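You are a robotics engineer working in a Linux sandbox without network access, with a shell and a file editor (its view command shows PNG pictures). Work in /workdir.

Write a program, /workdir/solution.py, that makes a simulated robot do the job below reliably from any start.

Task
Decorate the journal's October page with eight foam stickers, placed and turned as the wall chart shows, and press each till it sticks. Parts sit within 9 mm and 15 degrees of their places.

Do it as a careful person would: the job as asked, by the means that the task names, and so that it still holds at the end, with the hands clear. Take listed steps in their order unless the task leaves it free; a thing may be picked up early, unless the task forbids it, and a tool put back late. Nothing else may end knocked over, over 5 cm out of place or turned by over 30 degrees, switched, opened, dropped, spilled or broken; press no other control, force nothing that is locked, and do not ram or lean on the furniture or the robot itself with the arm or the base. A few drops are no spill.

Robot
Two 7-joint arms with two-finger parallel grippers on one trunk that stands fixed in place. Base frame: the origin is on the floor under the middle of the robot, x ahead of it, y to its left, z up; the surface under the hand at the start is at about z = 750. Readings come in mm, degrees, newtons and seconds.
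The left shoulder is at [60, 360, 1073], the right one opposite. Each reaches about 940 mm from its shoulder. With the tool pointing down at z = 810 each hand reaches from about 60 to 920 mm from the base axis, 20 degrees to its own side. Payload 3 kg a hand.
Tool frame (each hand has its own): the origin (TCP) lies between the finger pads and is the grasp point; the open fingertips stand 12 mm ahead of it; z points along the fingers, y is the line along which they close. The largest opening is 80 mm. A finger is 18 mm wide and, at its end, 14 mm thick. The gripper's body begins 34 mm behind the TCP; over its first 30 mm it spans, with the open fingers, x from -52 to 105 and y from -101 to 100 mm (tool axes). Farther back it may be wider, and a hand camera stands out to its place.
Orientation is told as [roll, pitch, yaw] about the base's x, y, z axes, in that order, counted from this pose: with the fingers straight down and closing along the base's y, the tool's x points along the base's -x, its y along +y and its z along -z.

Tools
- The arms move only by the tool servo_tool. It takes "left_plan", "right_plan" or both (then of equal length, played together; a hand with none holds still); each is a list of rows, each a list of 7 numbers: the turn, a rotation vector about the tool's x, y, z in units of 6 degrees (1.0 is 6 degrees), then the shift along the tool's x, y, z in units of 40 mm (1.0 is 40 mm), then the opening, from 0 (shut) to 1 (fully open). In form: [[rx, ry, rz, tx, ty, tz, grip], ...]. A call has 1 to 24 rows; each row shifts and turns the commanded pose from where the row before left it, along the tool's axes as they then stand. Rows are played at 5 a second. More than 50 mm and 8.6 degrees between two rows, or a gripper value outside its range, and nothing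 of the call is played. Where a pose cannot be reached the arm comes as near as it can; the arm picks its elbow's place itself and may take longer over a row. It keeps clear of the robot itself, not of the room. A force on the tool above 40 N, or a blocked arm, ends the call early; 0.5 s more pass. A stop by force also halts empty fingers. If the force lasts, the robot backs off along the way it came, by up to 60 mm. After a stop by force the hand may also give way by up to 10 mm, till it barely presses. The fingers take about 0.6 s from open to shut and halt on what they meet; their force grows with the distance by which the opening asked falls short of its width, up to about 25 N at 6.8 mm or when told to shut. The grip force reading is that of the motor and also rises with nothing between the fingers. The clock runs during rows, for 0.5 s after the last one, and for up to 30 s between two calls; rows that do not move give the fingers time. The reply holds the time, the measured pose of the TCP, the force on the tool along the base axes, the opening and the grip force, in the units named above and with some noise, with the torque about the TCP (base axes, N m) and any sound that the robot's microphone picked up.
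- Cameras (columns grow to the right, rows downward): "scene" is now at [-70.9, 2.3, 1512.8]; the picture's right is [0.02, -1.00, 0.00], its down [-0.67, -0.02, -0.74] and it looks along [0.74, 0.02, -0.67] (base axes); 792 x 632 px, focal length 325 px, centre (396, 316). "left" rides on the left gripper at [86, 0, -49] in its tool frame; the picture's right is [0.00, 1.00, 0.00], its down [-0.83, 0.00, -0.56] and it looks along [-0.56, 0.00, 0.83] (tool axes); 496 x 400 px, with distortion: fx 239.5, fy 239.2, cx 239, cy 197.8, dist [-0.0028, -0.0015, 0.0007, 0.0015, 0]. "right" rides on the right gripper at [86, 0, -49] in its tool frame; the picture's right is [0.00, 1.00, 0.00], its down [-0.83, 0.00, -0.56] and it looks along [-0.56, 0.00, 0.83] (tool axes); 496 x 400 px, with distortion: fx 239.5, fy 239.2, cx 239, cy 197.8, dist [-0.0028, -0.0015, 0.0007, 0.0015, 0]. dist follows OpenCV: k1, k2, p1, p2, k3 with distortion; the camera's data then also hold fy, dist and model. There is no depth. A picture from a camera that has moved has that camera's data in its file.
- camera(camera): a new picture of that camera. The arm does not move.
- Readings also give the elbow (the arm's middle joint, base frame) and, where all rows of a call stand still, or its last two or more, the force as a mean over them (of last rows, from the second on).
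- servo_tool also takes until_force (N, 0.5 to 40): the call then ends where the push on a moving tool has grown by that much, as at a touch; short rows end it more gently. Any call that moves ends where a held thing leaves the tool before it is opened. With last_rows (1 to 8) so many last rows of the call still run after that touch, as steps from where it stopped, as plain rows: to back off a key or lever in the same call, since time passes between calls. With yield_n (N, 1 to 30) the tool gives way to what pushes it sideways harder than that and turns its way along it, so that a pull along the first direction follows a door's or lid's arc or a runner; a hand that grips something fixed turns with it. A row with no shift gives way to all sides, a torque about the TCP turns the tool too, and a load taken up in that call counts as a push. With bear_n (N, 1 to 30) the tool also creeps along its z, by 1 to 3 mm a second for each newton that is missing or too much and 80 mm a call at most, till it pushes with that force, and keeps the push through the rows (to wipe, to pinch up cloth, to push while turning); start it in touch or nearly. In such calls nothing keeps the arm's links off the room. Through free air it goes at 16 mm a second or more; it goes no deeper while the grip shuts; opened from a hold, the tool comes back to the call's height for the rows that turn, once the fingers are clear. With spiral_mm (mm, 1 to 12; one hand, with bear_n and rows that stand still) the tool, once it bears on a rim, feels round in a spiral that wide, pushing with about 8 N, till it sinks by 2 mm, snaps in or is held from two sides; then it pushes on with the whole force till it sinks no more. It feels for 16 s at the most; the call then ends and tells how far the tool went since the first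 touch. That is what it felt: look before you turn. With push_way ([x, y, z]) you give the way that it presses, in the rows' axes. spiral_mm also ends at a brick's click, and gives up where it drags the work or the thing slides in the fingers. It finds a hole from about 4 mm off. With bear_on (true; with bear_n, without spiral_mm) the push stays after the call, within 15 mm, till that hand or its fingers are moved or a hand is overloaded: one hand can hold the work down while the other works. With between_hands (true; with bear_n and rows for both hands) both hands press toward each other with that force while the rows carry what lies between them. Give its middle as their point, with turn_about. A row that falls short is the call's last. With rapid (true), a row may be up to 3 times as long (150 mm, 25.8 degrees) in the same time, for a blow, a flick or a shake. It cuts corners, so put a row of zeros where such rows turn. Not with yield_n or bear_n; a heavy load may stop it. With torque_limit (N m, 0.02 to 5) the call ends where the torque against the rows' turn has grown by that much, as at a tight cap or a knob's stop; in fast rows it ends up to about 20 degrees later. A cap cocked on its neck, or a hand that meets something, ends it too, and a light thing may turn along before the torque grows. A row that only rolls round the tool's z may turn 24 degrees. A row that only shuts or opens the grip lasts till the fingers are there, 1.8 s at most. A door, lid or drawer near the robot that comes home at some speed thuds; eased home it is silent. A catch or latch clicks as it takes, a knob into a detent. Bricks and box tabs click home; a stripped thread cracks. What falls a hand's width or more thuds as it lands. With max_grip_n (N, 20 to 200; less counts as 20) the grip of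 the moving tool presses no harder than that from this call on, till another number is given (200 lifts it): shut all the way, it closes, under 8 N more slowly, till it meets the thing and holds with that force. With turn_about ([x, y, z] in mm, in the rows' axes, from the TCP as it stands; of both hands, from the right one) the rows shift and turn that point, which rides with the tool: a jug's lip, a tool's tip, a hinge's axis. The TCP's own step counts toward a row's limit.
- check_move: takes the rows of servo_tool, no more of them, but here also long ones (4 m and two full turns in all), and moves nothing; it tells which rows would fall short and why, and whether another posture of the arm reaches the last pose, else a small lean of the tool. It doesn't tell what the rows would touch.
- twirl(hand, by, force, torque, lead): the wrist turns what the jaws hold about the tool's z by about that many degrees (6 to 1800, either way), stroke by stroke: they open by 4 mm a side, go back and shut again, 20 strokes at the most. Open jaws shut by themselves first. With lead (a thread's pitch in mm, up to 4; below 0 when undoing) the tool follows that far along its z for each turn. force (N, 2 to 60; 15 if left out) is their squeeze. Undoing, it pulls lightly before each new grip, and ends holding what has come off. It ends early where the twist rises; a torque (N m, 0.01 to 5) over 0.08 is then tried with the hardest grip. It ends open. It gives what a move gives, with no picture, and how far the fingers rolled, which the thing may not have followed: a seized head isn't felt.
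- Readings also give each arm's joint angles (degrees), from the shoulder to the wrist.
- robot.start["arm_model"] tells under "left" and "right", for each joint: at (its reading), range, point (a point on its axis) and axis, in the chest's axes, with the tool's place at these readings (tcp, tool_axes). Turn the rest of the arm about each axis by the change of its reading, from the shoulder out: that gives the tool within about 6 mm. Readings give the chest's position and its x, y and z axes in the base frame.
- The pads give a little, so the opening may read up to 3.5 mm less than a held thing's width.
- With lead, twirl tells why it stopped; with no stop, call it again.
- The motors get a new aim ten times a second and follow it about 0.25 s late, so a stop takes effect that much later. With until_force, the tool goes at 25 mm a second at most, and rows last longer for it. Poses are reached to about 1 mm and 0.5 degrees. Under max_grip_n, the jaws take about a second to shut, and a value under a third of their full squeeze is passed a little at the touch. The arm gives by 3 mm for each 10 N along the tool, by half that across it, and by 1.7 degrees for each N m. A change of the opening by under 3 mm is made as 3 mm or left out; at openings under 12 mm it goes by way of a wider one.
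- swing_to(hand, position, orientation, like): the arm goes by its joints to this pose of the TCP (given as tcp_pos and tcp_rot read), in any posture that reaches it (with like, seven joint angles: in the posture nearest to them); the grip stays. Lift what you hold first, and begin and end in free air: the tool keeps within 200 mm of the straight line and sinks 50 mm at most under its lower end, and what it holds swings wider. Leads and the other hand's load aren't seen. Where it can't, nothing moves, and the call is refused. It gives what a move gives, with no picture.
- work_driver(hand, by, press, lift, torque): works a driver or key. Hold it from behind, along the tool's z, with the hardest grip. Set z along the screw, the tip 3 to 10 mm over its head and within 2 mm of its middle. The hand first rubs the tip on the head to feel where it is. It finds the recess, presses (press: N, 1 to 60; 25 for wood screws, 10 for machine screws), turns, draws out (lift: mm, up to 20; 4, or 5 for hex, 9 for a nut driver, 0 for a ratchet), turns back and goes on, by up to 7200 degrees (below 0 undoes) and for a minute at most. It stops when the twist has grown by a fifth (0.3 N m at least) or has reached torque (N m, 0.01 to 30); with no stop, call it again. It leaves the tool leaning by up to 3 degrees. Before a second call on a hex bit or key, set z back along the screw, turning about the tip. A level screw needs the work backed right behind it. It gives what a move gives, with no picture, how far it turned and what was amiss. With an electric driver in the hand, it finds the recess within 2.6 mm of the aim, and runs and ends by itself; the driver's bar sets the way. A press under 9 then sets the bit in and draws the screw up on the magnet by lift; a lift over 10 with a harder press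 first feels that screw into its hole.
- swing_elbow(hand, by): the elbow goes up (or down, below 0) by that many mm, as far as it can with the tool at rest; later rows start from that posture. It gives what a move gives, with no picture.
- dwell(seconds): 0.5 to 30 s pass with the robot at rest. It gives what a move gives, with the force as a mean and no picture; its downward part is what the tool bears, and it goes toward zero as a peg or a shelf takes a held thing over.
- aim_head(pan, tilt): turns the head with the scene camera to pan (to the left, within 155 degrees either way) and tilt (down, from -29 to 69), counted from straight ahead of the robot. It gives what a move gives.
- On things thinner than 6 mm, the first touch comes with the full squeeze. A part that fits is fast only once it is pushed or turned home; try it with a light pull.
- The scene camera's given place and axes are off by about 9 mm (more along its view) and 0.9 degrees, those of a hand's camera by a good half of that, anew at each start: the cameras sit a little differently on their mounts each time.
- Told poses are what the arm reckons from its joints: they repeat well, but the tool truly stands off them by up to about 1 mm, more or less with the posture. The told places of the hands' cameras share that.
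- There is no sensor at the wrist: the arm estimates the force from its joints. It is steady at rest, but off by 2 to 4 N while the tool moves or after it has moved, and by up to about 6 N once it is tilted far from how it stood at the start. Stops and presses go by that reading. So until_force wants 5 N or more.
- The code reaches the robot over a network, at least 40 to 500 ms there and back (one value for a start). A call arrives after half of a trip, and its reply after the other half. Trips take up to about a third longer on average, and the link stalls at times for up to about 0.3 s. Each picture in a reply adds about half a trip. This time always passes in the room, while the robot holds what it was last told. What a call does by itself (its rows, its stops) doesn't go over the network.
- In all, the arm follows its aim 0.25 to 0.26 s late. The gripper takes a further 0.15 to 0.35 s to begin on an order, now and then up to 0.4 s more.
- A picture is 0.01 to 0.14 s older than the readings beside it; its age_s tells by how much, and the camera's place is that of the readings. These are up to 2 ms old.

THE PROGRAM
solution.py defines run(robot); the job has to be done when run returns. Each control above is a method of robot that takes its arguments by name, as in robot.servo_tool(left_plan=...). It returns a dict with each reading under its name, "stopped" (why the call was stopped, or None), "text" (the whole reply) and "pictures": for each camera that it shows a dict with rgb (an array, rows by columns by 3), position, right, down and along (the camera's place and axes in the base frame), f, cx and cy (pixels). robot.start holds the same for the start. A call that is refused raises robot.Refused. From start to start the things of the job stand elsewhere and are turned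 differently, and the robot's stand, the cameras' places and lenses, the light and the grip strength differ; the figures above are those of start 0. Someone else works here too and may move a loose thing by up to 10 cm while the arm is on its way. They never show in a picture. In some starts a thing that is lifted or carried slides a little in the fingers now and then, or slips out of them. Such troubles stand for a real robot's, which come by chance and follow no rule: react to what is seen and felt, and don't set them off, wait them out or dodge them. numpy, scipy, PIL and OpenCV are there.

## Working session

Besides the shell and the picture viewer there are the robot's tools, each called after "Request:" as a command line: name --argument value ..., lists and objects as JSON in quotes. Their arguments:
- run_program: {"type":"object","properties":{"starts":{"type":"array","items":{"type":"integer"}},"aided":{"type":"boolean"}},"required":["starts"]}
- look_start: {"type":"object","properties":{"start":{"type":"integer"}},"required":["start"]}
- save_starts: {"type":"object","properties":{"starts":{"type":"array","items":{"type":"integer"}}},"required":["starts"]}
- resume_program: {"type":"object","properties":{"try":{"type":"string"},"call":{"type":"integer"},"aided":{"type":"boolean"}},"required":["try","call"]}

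Start 0 reads:
t: 0.0
left_tcp_pos: [534.7, 199.8, 1081.0]
left_tcp_rot: [0.0, 0.1, -0.1]
left_wrist_force: [0.0, 0.0, 0.0]
left_torque: [0.0, 0.0, 0.0]
left_grip_width: 80.0
left_grasp_force: 0.1
left_joint angles: [12.6, -8.3, 5.7, 126.6, 1.0, 61.8, 17.8]
left_elbow: [93.1, 344.1, 1398.0]
right_tcp_pos: [614.1, -238.1, 1014.6]
right_tcp_rot: [0.0, 0.0, 0.0]
right_wrist_force: [0.0, 0.0, 0.0]
right_torque: [0.0, 0.0, 0.0]
right_grip_width: 80.0
right_grasp_force: 0.0
right_joint angles: [7.4, 6.7, 5.1, 118.8, -0.7, 54.6, 12.9]
right_elbow: [177.0, -337.0, 1376.9]
chest position: [0.0, 0.1, 1072.9]
chest axes: [[1.0, -0.0002, 0.0], [0.0002, 1.0, 0.0], [0.0, 0.0, 1.0]]
head pan, tilt: [1.4, 42.0]
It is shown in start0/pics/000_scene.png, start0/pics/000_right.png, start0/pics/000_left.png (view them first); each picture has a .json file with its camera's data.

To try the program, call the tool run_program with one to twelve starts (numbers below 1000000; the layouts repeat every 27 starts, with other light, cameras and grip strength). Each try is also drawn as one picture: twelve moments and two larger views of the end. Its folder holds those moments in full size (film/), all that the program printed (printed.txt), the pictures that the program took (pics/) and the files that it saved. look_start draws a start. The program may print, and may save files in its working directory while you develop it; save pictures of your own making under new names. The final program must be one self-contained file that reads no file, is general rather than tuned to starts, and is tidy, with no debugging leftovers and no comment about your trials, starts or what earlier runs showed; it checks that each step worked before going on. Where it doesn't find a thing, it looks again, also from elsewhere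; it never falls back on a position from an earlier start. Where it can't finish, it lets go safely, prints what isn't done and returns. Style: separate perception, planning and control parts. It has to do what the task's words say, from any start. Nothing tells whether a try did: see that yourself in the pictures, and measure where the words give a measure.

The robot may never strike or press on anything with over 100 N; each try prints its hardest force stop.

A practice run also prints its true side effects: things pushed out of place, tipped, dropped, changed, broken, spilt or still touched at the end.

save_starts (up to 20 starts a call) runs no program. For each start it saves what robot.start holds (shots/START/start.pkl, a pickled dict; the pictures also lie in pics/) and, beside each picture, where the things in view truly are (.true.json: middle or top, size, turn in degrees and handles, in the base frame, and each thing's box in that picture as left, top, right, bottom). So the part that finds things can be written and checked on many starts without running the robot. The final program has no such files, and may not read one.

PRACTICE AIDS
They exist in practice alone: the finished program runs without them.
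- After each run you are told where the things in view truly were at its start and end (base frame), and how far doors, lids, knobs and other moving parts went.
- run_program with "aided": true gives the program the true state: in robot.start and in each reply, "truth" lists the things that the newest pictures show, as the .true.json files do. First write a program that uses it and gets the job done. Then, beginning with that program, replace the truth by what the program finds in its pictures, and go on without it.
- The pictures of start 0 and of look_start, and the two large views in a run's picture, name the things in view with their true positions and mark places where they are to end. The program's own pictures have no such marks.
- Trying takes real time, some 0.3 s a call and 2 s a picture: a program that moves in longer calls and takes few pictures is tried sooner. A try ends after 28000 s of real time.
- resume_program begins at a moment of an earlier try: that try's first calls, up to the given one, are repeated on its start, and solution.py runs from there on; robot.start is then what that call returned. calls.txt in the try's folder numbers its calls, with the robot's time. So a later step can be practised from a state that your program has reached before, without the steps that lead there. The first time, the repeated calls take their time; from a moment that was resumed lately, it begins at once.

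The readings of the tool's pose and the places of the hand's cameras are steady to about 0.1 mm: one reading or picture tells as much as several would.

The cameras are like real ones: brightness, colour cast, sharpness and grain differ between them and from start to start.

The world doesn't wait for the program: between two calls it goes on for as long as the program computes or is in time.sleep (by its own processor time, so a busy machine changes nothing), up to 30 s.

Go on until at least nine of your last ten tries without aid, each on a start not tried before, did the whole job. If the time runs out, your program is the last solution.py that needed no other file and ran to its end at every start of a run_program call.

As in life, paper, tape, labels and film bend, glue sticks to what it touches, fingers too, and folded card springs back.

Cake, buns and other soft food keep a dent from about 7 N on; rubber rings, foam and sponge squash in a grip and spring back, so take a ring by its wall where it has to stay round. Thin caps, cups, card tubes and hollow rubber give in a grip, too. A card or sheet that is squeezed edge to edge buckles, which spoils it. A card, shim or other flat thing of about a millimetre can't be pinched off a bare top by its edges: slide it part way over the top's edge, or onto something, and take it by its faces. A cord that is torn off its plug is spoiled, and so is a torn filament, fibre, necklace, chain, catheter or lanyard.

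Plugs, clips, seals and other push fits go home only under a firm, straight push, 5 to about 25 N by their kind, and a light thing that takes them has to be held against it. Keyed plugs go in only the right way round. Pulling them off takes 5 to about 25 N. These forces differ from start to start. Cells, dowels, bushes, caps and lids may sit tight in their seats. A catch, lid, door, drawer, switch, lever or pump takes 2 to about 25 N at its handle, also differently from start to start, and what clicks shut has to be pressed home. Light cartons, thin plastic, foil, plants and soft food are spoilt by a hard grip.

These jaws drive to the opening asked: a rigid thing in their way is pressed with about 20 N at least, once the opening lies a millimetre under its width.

```bash
cd /workdir && ls -laR . | head -50 && cat start0/pics/*.json && nproc && free -g && python3 -c "import cv2, numpy, scipy; print(cv2.__version__, numpy.__version__, scipy.__version__)"
```

```text
.:
total 16
drwxr-xr-x  4 agent agent 4096 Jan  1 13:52 .
drwxr-xr-x 22 root  root  4096 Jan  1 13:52 ..
drwxr-xr-x  2 agent agent 4096 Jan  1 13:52 pics
drwxr-xr-x  3 agent agent 4096 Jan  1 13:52 start0

./pics:
total 8
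drwxr-xr-x 2 agent agent 4096 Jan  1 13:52 .
drwxr-xr-x 4 agent agent 4096 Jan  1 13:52 ..

./start0:
total 12
drwxr-xr-x 3 agent agent 4096 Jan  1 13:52 .
drwxr-xr-x 4 agent agent 4096 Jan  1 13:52 ..
drwxr-xr-x 2 agent agent 4096 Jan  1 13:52 pics

./start0/pics:
total 1044
drwxr-xr-x 2 agent agent   4096 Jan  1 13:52 .
drwxr-xr-x 3 agent agent   4096 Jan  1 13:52 ..
-rw-r--r-- 1 agent agent    271 Jan  1  1970 000_left.json
-rw-r--r-- 1 agent agent 251356 Jan  1  1970 000_left.png
-rw-r--r-- 1 agent agent    271 Jan  1  1970 000_right.json
-rw-r--r-- 1 agent agent 228933 Jan  1  1970 000_right.png
-rw-r--r-- 1 agent agent    194 Jan  1  1970 000_scene.json
-rw-r--r-- 1 agent agent 561935 Jan  1  1970 000_scene.png
{"position": [448.6, 200.7, 1131.1], "right": [0.0014, 1.0, -0.0], "down": [0.8279, -0.0012, 0.5608], "along": [0.5608, -0.0008, -0.8279], "f": 239.5, "cx": 239.0, "cy": 197.8, "fy": 239.2, "dist": [-0.0028, -0.0015, 0.0007, 0.0015, 0], "model": "radial", "age_s": 0.123}{"position": [528.2, -239.0, 1063.1], "right": [-0.0004, 1.0, 0.0002], "down": [0.8272, 0.0002, 0.562], "along": [0.562, 0.0004, -0.8272], "f": 239.5, "cx": 239.0, "cy": 197.8, "fy": 239.2, "dist": [-0.0028, -0.0015, 0.0007, 0.0015, 0], "model": "radial", "age_s": 0.126}{"position": [-70.9, 2.3, 1512.8], "right": [0.0246, -0.9997, 0.0], "down": [-0.6683, -0.0164, -0.7437], "along": [0.7435, 0.0183, -0.6685], "f": 325.3, "cx": 396.0, "cy": 316.0, "age_s": 0.133}2
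               total        used        free      shared  buff/cache   available
Mem:               3           0           3           0           0           3
Swap:              0           0           0
4.12.0 2.3.5 1.16.1
```

View /workdir/start0/pics/000_scene.png

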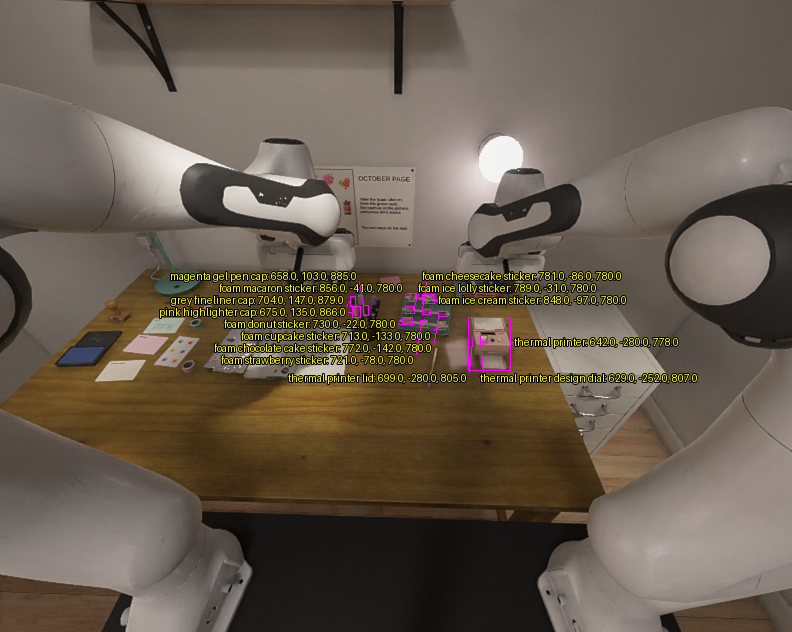

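View /workdir/start0/pics/000_right.png

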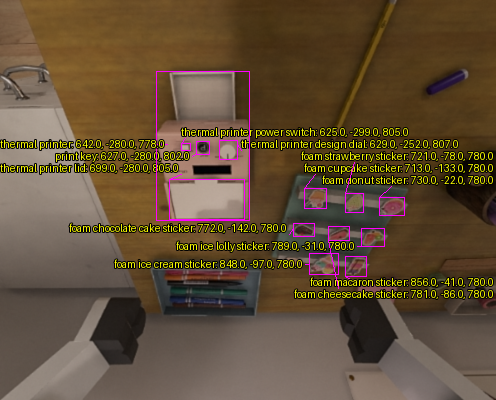

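View /workdir/start0/pics/000_left.png

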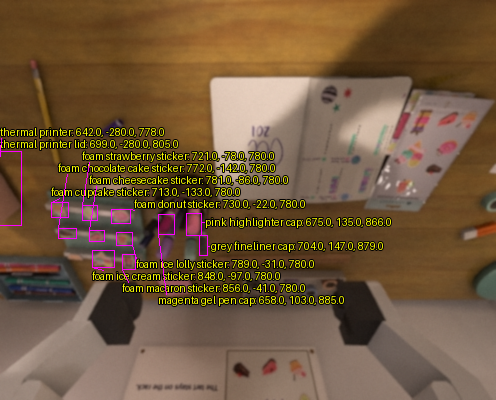

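Request:
save_starts --starts '[0,1,2,3,4,5,6,7,8,9,10,11,12,13]'

```text
shots/0: start.pkl, pics/000_scene.true.json, pics/000_right.true.json, pics/000_left.true.json
shots/1: start.pkl, pics/000_scene.true.json, pics/000_right.true.json, pics/000_left.true.json
shots/2: start.pkl, pics/000_scene.true.json, pics/000_right.true.json, pics/000_left.true.json
shots/3: start.pkl, pics/000_scene.true.json, pics/000_right.true.json, pics/000_left.true.json
shots/4: start.pkl, pics/000_scene.true.json, pics/000_right.true.json, pics/000_left.true.json
shots/5: start.pkl, pics/000_scene.true.json, pics/000_right.true.json, pics/000_left.true.json
shots/6: start.pkl, pics/000_scene.true.json, pics/000_right.true.json, pics/000_left.true.json
shots/7: start.pkl, pics/000_scene.true.json, pics/000_right.true.json, pics/000_left.true.json
shots/8: start.pkl, pics/000_scene.true.json, pics/000_right.true.json, pics/000_left.true.json
shots/9: start.pkl, pics/000_scene.true.json, pics/000_right.true.json, pics/000_left.true.json
shots/10: start.pkl, pics/000_scene.true.json, pics/000_right.true.json, pics/000_left.true.json
shots/11: start.pkl, pics/000_scene.true.json, pics/000_right.true.json, pics/000_left.true.json
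shots/12: start.pkl, pics/000_scene.true.json, pics/000_right.true.json, pics/000_left.true.json
shots/13: start.pkl, pics/000_scene.true.json, pics/000_right.true.json, pics/000_left.true.json
```

```bash
cd /workdir && ls shots/0 shots/0/pics && python3 -c "
import pickle
d=pickle.load(open('shots/0/start.pkl','rb'))
for k,v in d.items():
    if k=='pictures':
        for c,p in v.items(): print(c,{a:(b.shape if hasattr(b,'shape') and b.ndim>1 else b) for a,b in p.items()})
    else: print(repr(k),':',v)
"; cat shots/0/pics/000_scene.true.json; echo; cat shots/0/pics/000_left.true.json
```

```text
shots/0:
pics
start.pkl

shots/0/pics:
000_left.json
000_left.png
000_left.true.json
000_right.json
000_right.png
000_right.true.json
000_scene.json
000_scene.png
000_scene.true.json
'stopped' : None
'text' : t: 0.0
left_tcp_pos: [534.7, 199.8, 1081.0]
left_tcp_rot: [0.0, 0.1, -0.1]
left_wrist_force: [0.0, 0.0, 0.0]
left_torque: [0.0, 0.0, 0.0]
left_grip_width: 80.0
left_grasp_force: 0.1
left_joint angles: [12.6, -8.3, 5.7, 126.6, 1.0, 61.8, 17.8]
left_elbow: [93.1, 344.1, 1398.0]
right_tcp_pos: [614.1, -238.1, 1014.6]
right_tcp_rot: [0.0, 0.0, 0.0]
right_wrist_force: [0.0, 0.0, 0.0]
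right_torque: [0.0, 0.0, 0.0]
right_grip_width: 80.0
right_grasp_force: 0.0
right_joint angles: [7.4, 6.7, 5.1, 118.8, -0.7, 54.6, 12.9]
right_elbow: [177.0, -337.0, 1376.9]
chest position: [0.0, 0.1, 1072.9]
chest axes: [[1.0, -0.0002, 0.0], [0.0002, 1.0, 0.0], [0.0, 0.0, 1.0]]
head pan, tilt: [1.4, 42.0]
't' : 0.0
'left_tcp_pos' : [534.7, 199.8, 1081.0]
'left_tcp_rot' : [0.0, 0.1, -0.1]
'left_wrist_force' : [0.0, 0.0, 0.0]
'left_torque' : [0.0, 0.0, 0.0]
'left_grip_width' : 80.0
'left_grasp_force' : 0.1
'left_joint angles' : [12.6, -8.3, 5.7, 126.6, 1.0, 61.8, 17.8]
'left_elbow' : [93.1, 344.1, 1398.0]
'right_tcp_pos' : [614.1, -238.1, 1014.6]
'right_tcp_rot' : [0.0, 0.0, 0.0]
'right_wrist_force' : [0.0, 0.0, 0.0]
'right_torque' : [0.0, 0.0, 0.0]
'right_grip_width' : 80.0
'right_grasp_force' : 0.0
'right_joint angles' : [7.4, 6.7, 5.1, 118.8, -0.7, 54.6, 12.9]
'right_elbow' : [177.0, -337.0, 1376.9]
'chest position' : [0.0, 0.1, 1072.9]
'chest axes' : [[1.0, -0.0002, 0.0], [0.0002, 1.0, 0.0], [0.0, 0.0, 1.0]]
'head pan, tilt' : [1.4, 42.0]
scene {'position': array([ -70.9,    2.3, 1512.8]), 'right': array([ 0.0246, -0.9997,  0.    ]), 'down': array([-0.6683, -0.0164, -0.7437]), 'along': array([ 0.7435,  0.0183, -0.6685]), 'f': 325.3, 'cx': 396.0, 'cy': 316.0, 'age_s': 0.133, 'rgb': (632, 792, 3)}
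right {'position': array([ 528.2, -239. , 1063.1]), 'right': array([-4.e-04,  1.e+00,  2.e-04]), 'down': array([8.272e-01, 2.000e-04, 5.620e-01]), 'along': array([ 5.620e-01,  4.000e-04, -8.272e-01]), 'f': 239.5, 'cx': 239.0, 'cy': 197.8, 'fy': 239.2, 'dist': array([-0.0028, -0.0015,  0.0007,  0.0015,  0.    ]), 'model': 'radial', 'age_s': 0.126, 'rgb': (400, 496, 3)}
left {'position': array([ 448.6,  200.7, 1131.1]), 'right': array([ 0.0014,  1.    , -0.    ]), 'down': array([ 0.8279, -0.0012,  0.5608]), 'along': array([ 5.608e-01, -8.000e-04, -8.279e-01]), 'f': 239.5, 'cx': 239.0, 'cy': 197.8, 'fy': 239.2, 'dist': array([-0.0028, -0.0015,  0.0007,  0.0015,  0.    ]), 'model': 'radial', 'age_s': 0.123, 'rgb': (400, 496, 3)}
'arm_model' : {'left': {'at': [12.65, -8.33, 5.75, 126.58, 0.98, 61.82, 17.78], 'range': [[-164.0, 164.0], [-99.0, 99.0], [-164.0, 164.0], [6.0, 174.0], [-164.0, 164.0], [-33.0, 179.0], [-209.0, 119.0]], 'point': [[60.0, 360.0, 0.0], [60.0, 360.0, 0.0], [15.3, 370.0, 312.7], [92.8, 344.2, 324.6], [451.3, 227.0, 215.2], [451.3, 227.0, 215.2], [534.9, 200.0, 108.0]], 'axis': [[0.0, 0.0, -1.0], [0.219, 0.9757, 0.0], [0.1414, -0.0317, -0.9894], [0.3145, 0.9491, 0.0145], [-0.838, 0.2705, 0.4739], [0.3068, 0.9518, -0.0006], [0.002, 0.0, 1.0]], 'slides': [False, False, False, False, False, False, False], 'tcp': [534.7, 200.0, 8.0], 'tool_axes': [[-1.0, 0.0016, 0.002], [0.0016, 1.0, 0.0], [-0.002, 0.0, -1.0]]}, 'right': {'at': [7.43, 6.72, 5.09, 118.76, -0.71, 54.56, 12.9], 'range': [[-164.0, 164.0], [-99.0, 99.0], [-164.0, 164.0], [6.0, 174.0], [-164.0, 164.0], [-33.0, 179.0], [-209.0, 119.0]], 'point': [[60.0, -360.0, 0.0], [60.0, -360.0, 0.0], [96.6, -355.2, 313.8], [176.6, -337.4, 304.2], [528.4, -257.8, 148.7], [528.4, -257.8, 148.7], [614.1, -238.1, 41.7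]], 'axis': [[0.0, 0.0, 1.0], [-0.1294, 0.9916, 0.0], [0.116, 0.0151, 0.9931], [-0.2163, 0.9763, 0.0104], [0.794, 0.1821, -0.58], [-0.2233, 0.9747, 0.0003], [-0.0002, 0.0002, -1.0]], 'slides': [False, False, False, False, False, False, False], 'tcp': [614.1, -238.1, -58.3], 'tool_axes': [[-1.0, -0.0001, 0.0002], [-0.0001, 1.0, 0.0002], [-0.0002, 0.0002, -1.0]]}}
{"time_s": 0.0, "things": [{"name": "foam ice cream sticker", "centre": [848.0, -97.0, 780.0], "size": [43.0, 47.0, 4.0], "yaw": -99.0, "tilt": 0, "foot_top_z": [778.0, 782.0], "box": [422, 294, 434, 303]}, {"name": "foam donut sticker", "centre": [730.0, -22.0, 780.0], "size": [32.0, 31.0, 4.0], "yaw": -99.0, "tilt": 0, "foot_top_z": [778.0, 782.0], "box": [402, 317, 412, 324]}, {"name": "foam ice lolly sticker", "centre": [789.0, -31.0, 780.0], "size": [30.0, 33.0, 4.0], "yaw": -99.0, "tilt": 0, "foot_top_z": [778.0, 782.0], "box": [405, 306, 414, 313]}, {"name": "foam macaron sticker", "centre": [856.0, -41.0, 780.0], "size": [24.0, 43.0, 4.0], "yaw": -99.0, "tilt": 0, "foot_top_z": [778.0, 782.0], "box": [409, 293, 416, 301]}, {"name": "foam cupcake sticker", "centre": [713.0, -133.0, 780.0], "size": [26.0, 30.0, 4.0], "yaw": -99.0, "tilt": 0, "foot_top_z": [778.0, 782.0], "box": [437, 321, 445, 329]}, {"name": "foam cheesecake sticker", "centre": [781.0, -86.0, 780.0], "size": [28.0, 28.0, 4.0], "yaw": -99.0, "tilt": 0, "foot_top_z": [778.0, 782.0], "box": [422, 309, 430, 314]}, {"name": "foam chocolate cake sticker", "centre": [772.0, -142.0, 780.0], "size": [31.0, 24.0, 4.0], "yaw": -99.0, "tilt": 0, "foot_top_z": [778.0, 782.0], "box": [438, 311, 447, 316]}, {"name": "foam strawberry sticker", "centre": [721.0, -78.0, 780.0], "size": [24.0, 30.0, 4.0], "yaw": -99.0, "tilt": 0, "foot_top_z": [778.0, 782.0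], "box": [420, 320, 427, 327]}, {"name": "thermal printer design dial", "centre": [629.0, -252.0, 807.0], "handles": [[629.0, -252.0, 808.0]], "moves": "turns", "axis": [0.0, 0.0, -1.0], "pivot": [629.0, -252.0, 802.0], "now": -0.0, "shut_open": [-45.0, 45.0], "box": [480, 335, 487, 342]}, {"name": "print key", "centre": [627.0, -280.0, 802.0], "handles": [[627.0, -280.0, 804.0]], "moves": "slides", "axis": [0.0, 0.0, -1.0], "now": -0.0, "shut_open": [0.0, 2.0]}, {"name": "thermal printer power switch", "centre": [625.0, -299.0, 805.0], "handles": [[625.0, -299.0, 806.0]], "moves": "slides", "axis": [0.0, -1.0, 0.0], "now": 0.0, "shut_open": [0.0, 10.0]}, {"name": "thermal printer lid", "centre": [699.0, -280.0, 805.0], "handles": [[666.0, -280.0, 806.0]], "moves": "turns", "axis": [0.0, 1.0, 0.0], "pivot": [728.0, -280.0, 803.0], "now": -0.0, "shut_open": [0.0, 105.0], "box": [473, 317, 505, 331]}, {"name": "thermal printer", "centre": [642.0, -280.0, 778.0], "size": [104.0, 172.0, 57.0], "yaw": -90.0, "tilt": 0, "foot_top_z": [750.0, 807.0], "box": [468, 317, 510, 370]}, {"name": "magenta gel pen cap", "centre": [658.0, 103.0, 885.0], "size": [14.0, 12.0, 32.0], "yaw": 67.0, "tilt": 9, "foot_top_z": [868.0, 903.0], "box": [363, 305, 368, 315]}, {"name": "pink highlighter cap", "centre": [675.0, 135.0, 866.0], "size": [19.0, 17.0, 32.0], "yaw": 77.0, "tilt": 10, "foot_top_z": [848.0, 884.0], "box": [352, 306, 360, 317]}, {"name": "grey fineliner cap", "centre": [704.0, 147.0, 879.0], "size": [13.0, 11.0, 32.0], "yaw": 170.0, "tilt": 10, "foot_top_z": [863.0, 896.0], "box": [350, 296, 355, 306]}]}
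{"time_s": 0.0, "things": [{"name": "foam ice cream sticker", "centre": [848.0, -97.0, 780.0], "size": [43.0, 47.0, 4.0], "yaw": -99.0, "tilt": 0, "foot_top_z": [778.0, 782.0], "box": [92, 250, 114, 267]}, {"name": "foam donut sticker", "centre": [730.0, -22.0, 780.0], "size": [32.0, 31.0, 4.0], "yaw": -99.0, "tilt": 0, "foot_top_z": [778.0, 782.0], "box": [111, 209, 130, 223]}, {"name": "foam ice lolly sticker", "centre": [789.0, -31.0, 780.0], "size": [30.0, 33.0, 4.0], "yaw": -99.0, "tilt": 0, "foot_top_z": [778.0, 782.0], "box": [116, 232, 132, 245]}, {"name": "foam macaron sticker", "centre": [856.0, -41.0, 780.0], "size": [24.0, 43.0, 4.0], "yaw": -99.0, "tilt": 0, "foot_top_z": [778.0, 782.0], "box": [122, 254, 135, 269]}, {"name": "foam cupcake sticker", "centre": [713.0, -133.0, 780.0], "size": [26.0, 30.0, 4.0], "yaw": -99.0, "tilt": 0, "foot_top_z": [778.0, 782.0], "box": [51, 202, 68, 217]}, {"name": "foam cheesecake sticker", "centre": [781.0, -86.0, 780.0], "size": [28.0, 28.0, 4.0], "yaw": -99.0, "tilt": 0, "foot_top_z": [778.0, 782.0], "box": [89, 230, 104, 241]}, {"name": "foam chocolate cake sticker", "centre": [772.0, -142.0, 780.0], "size": [31.0, 24.0, 4.0], "yaw": -99.0, "tilt": 0, "foot_top_z": [778.0, 782.0], "box": [58, 228, 76, 238]}, {"name": "foam strawberry sticker", "centre": [721.0, -78.0, 780.0], "size": [24.0, 30.0, 4.0], "yaw": -99.0, "tilt": 0, "foot_top_z": [778.0, 782.0], "box": [82, 205, 97, 220]}, {"name": "thermal printer design dial", "centre": [629.0, -252.0, 807.0], "handles": [[629.0, -252.0, 808.0]], "moves": "turns", "axis": [0.0, 0.0, -1.0], "pivot": [629.0, -252.0, 802.0], "now": -0.0, "shut_open": [-45.0, 45.0]}, {"name": "print key", "centre": [627.0, -280.0, 802.0], "handles": [[627.0, -280.0, 804.0]], "moves": "slides",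 "axis": [0.0, 0.0, -1.0], "now": -0.0, "shut_open": [0.0, 2.0]}, {"name": "thermal printer power switch", "centre": [625.0, -299.0, 805.0], "handles": [[625.0, -299.0, 806.0]], "moves": "slides", "axis": [0.0, -1.0, 0.0], "now": 0.0, "shut_open": [0.0, 10.0]}, {"name": "thermal printer lid", "centre": [699.0, -280.0, 805.0], "handles": [[666.0, -280.0, 806.0]], "moves": "turns", "axis": [0.0, 1.0, 0.0], "pivot": [728.0, -280.0, 803.0], "now": -0.0, "shut_open": [0.0, 105.0], "box": [-19, 203, -4, 225]}, {"name": "thermal printer", "centre": [642.0, -280.0, 778.0], "size": [104.0, 172.0, 57.0], "yaw": -90.0, "tilt": 0, "foot_top_z": [750.0, 807.0], "box": [-19, 151, 21, 225]}, {"name": "magenta gel pen cap", "centre": [658.0, 103.0, 885.0], "size": [14.0, 12.0, 32.0], "yaw": 67.0, "tilt": 9, "foot_top_z": [868.0, 903.0], "box": [158, 214, 174, 234]}, {"name": "pink highlighter cap", "centre": [675.0, 135.0, 866.0], "size": [19.0, 17.0, 32.0], "yaw": 77.0, "tilt": 10, "foot_top_z": [848.0, 884.0], "box": [186, 213, 201, 235]}, {"name": "grey fineliner cap", "centre": [704.0, 147.0, 879.0], "size": [13.0, 11.0, 32.0], "yaw": 170.0, "tilt": 10, "foot_top_z": [863.0, 896.0], "box": [199, 235, 207, 255]}]}
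```

Request:
save_starts --starts '[14,15,16,17,18,19,20,21,22,23,24,25,26]'

```text
shots/14: start.pkl, pics/000_scene.true.json, pics/000_right.true.json, pics/000_left.true.json
shots/15: start.pkl, pics/000_scene.true.json, pics/000_right.true.json, pics/000_left.true.json
shots/16: start.pkl, pics/000_scene.true.json, pics/000_right.true.json, pics/000_left.true.json
shots/17: start.pkl, pics/000_scene.true.json, pics/000_right.true.json, pics/000_left.true.json
shots/18: start.pkl, pics/000_scene.true.json, pics/000_right.true.json, pics/000_left.true.json
shots/19: start.pkl, pics/000_scene.true.json, pics/000_right.true.json, pics/000_left.true.json
shots/20: start.pkl, pics/000_scene.true.json, pics/000_right.true.json, pics/000_left.true.json
shots/21: start.pkl, pics/000_scene.true.json, pics/000_right.true.json, pics/000_left.true.json
shots/22: start.pkl, pics/000_scene.true.json, pics/000_right.true.json, pics/000_left.true.json
shots/23: start.pkl, pics/000_scene.true.json, pics/000_right.true.json, pics/000_left.true.json
shots/24: start.pkl, pics/000_scene.true.json, pics/000_right.true.json, pics/000_left.true.json
shots/25: start.pkl, pics/000_scene.true.json, pics/000_right.true.json, pics/000_left.true.json
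shots/26: start.pkl, pics/000_scene.true.json, pics/000_right.true.json, pics/000_left.true.json
```

```bash
cd /workdir && mkdir -p view && python3 -c "
import cv2, numpy as np
ims=[]
for s in range(27):
    im=cv2.imread(f'shots/{s}/pics/000_scene.png')[120:480,60:720].copy()
    cv2.putText(im,str(s),(5,25),0,0.9,(0,255,255),2)
    ims.append(im)
for k in range(3):
    g=np.vstack([np.hstack(ims[k*9+r*3:k*9+r*3+3]) for r in range(3)])
    cv2.imwrite(f'view/scenes{k}.png',g)
im=cv2.imread('shots/0/pics/000_scene.png')
cv2.imwrite('view/s0.png',cv2.resize(im[140:420,160:560],None,fx=4,fy=4,interpolation=cv2.INTER_CUBIC))
"
```

```text
(no output)
```

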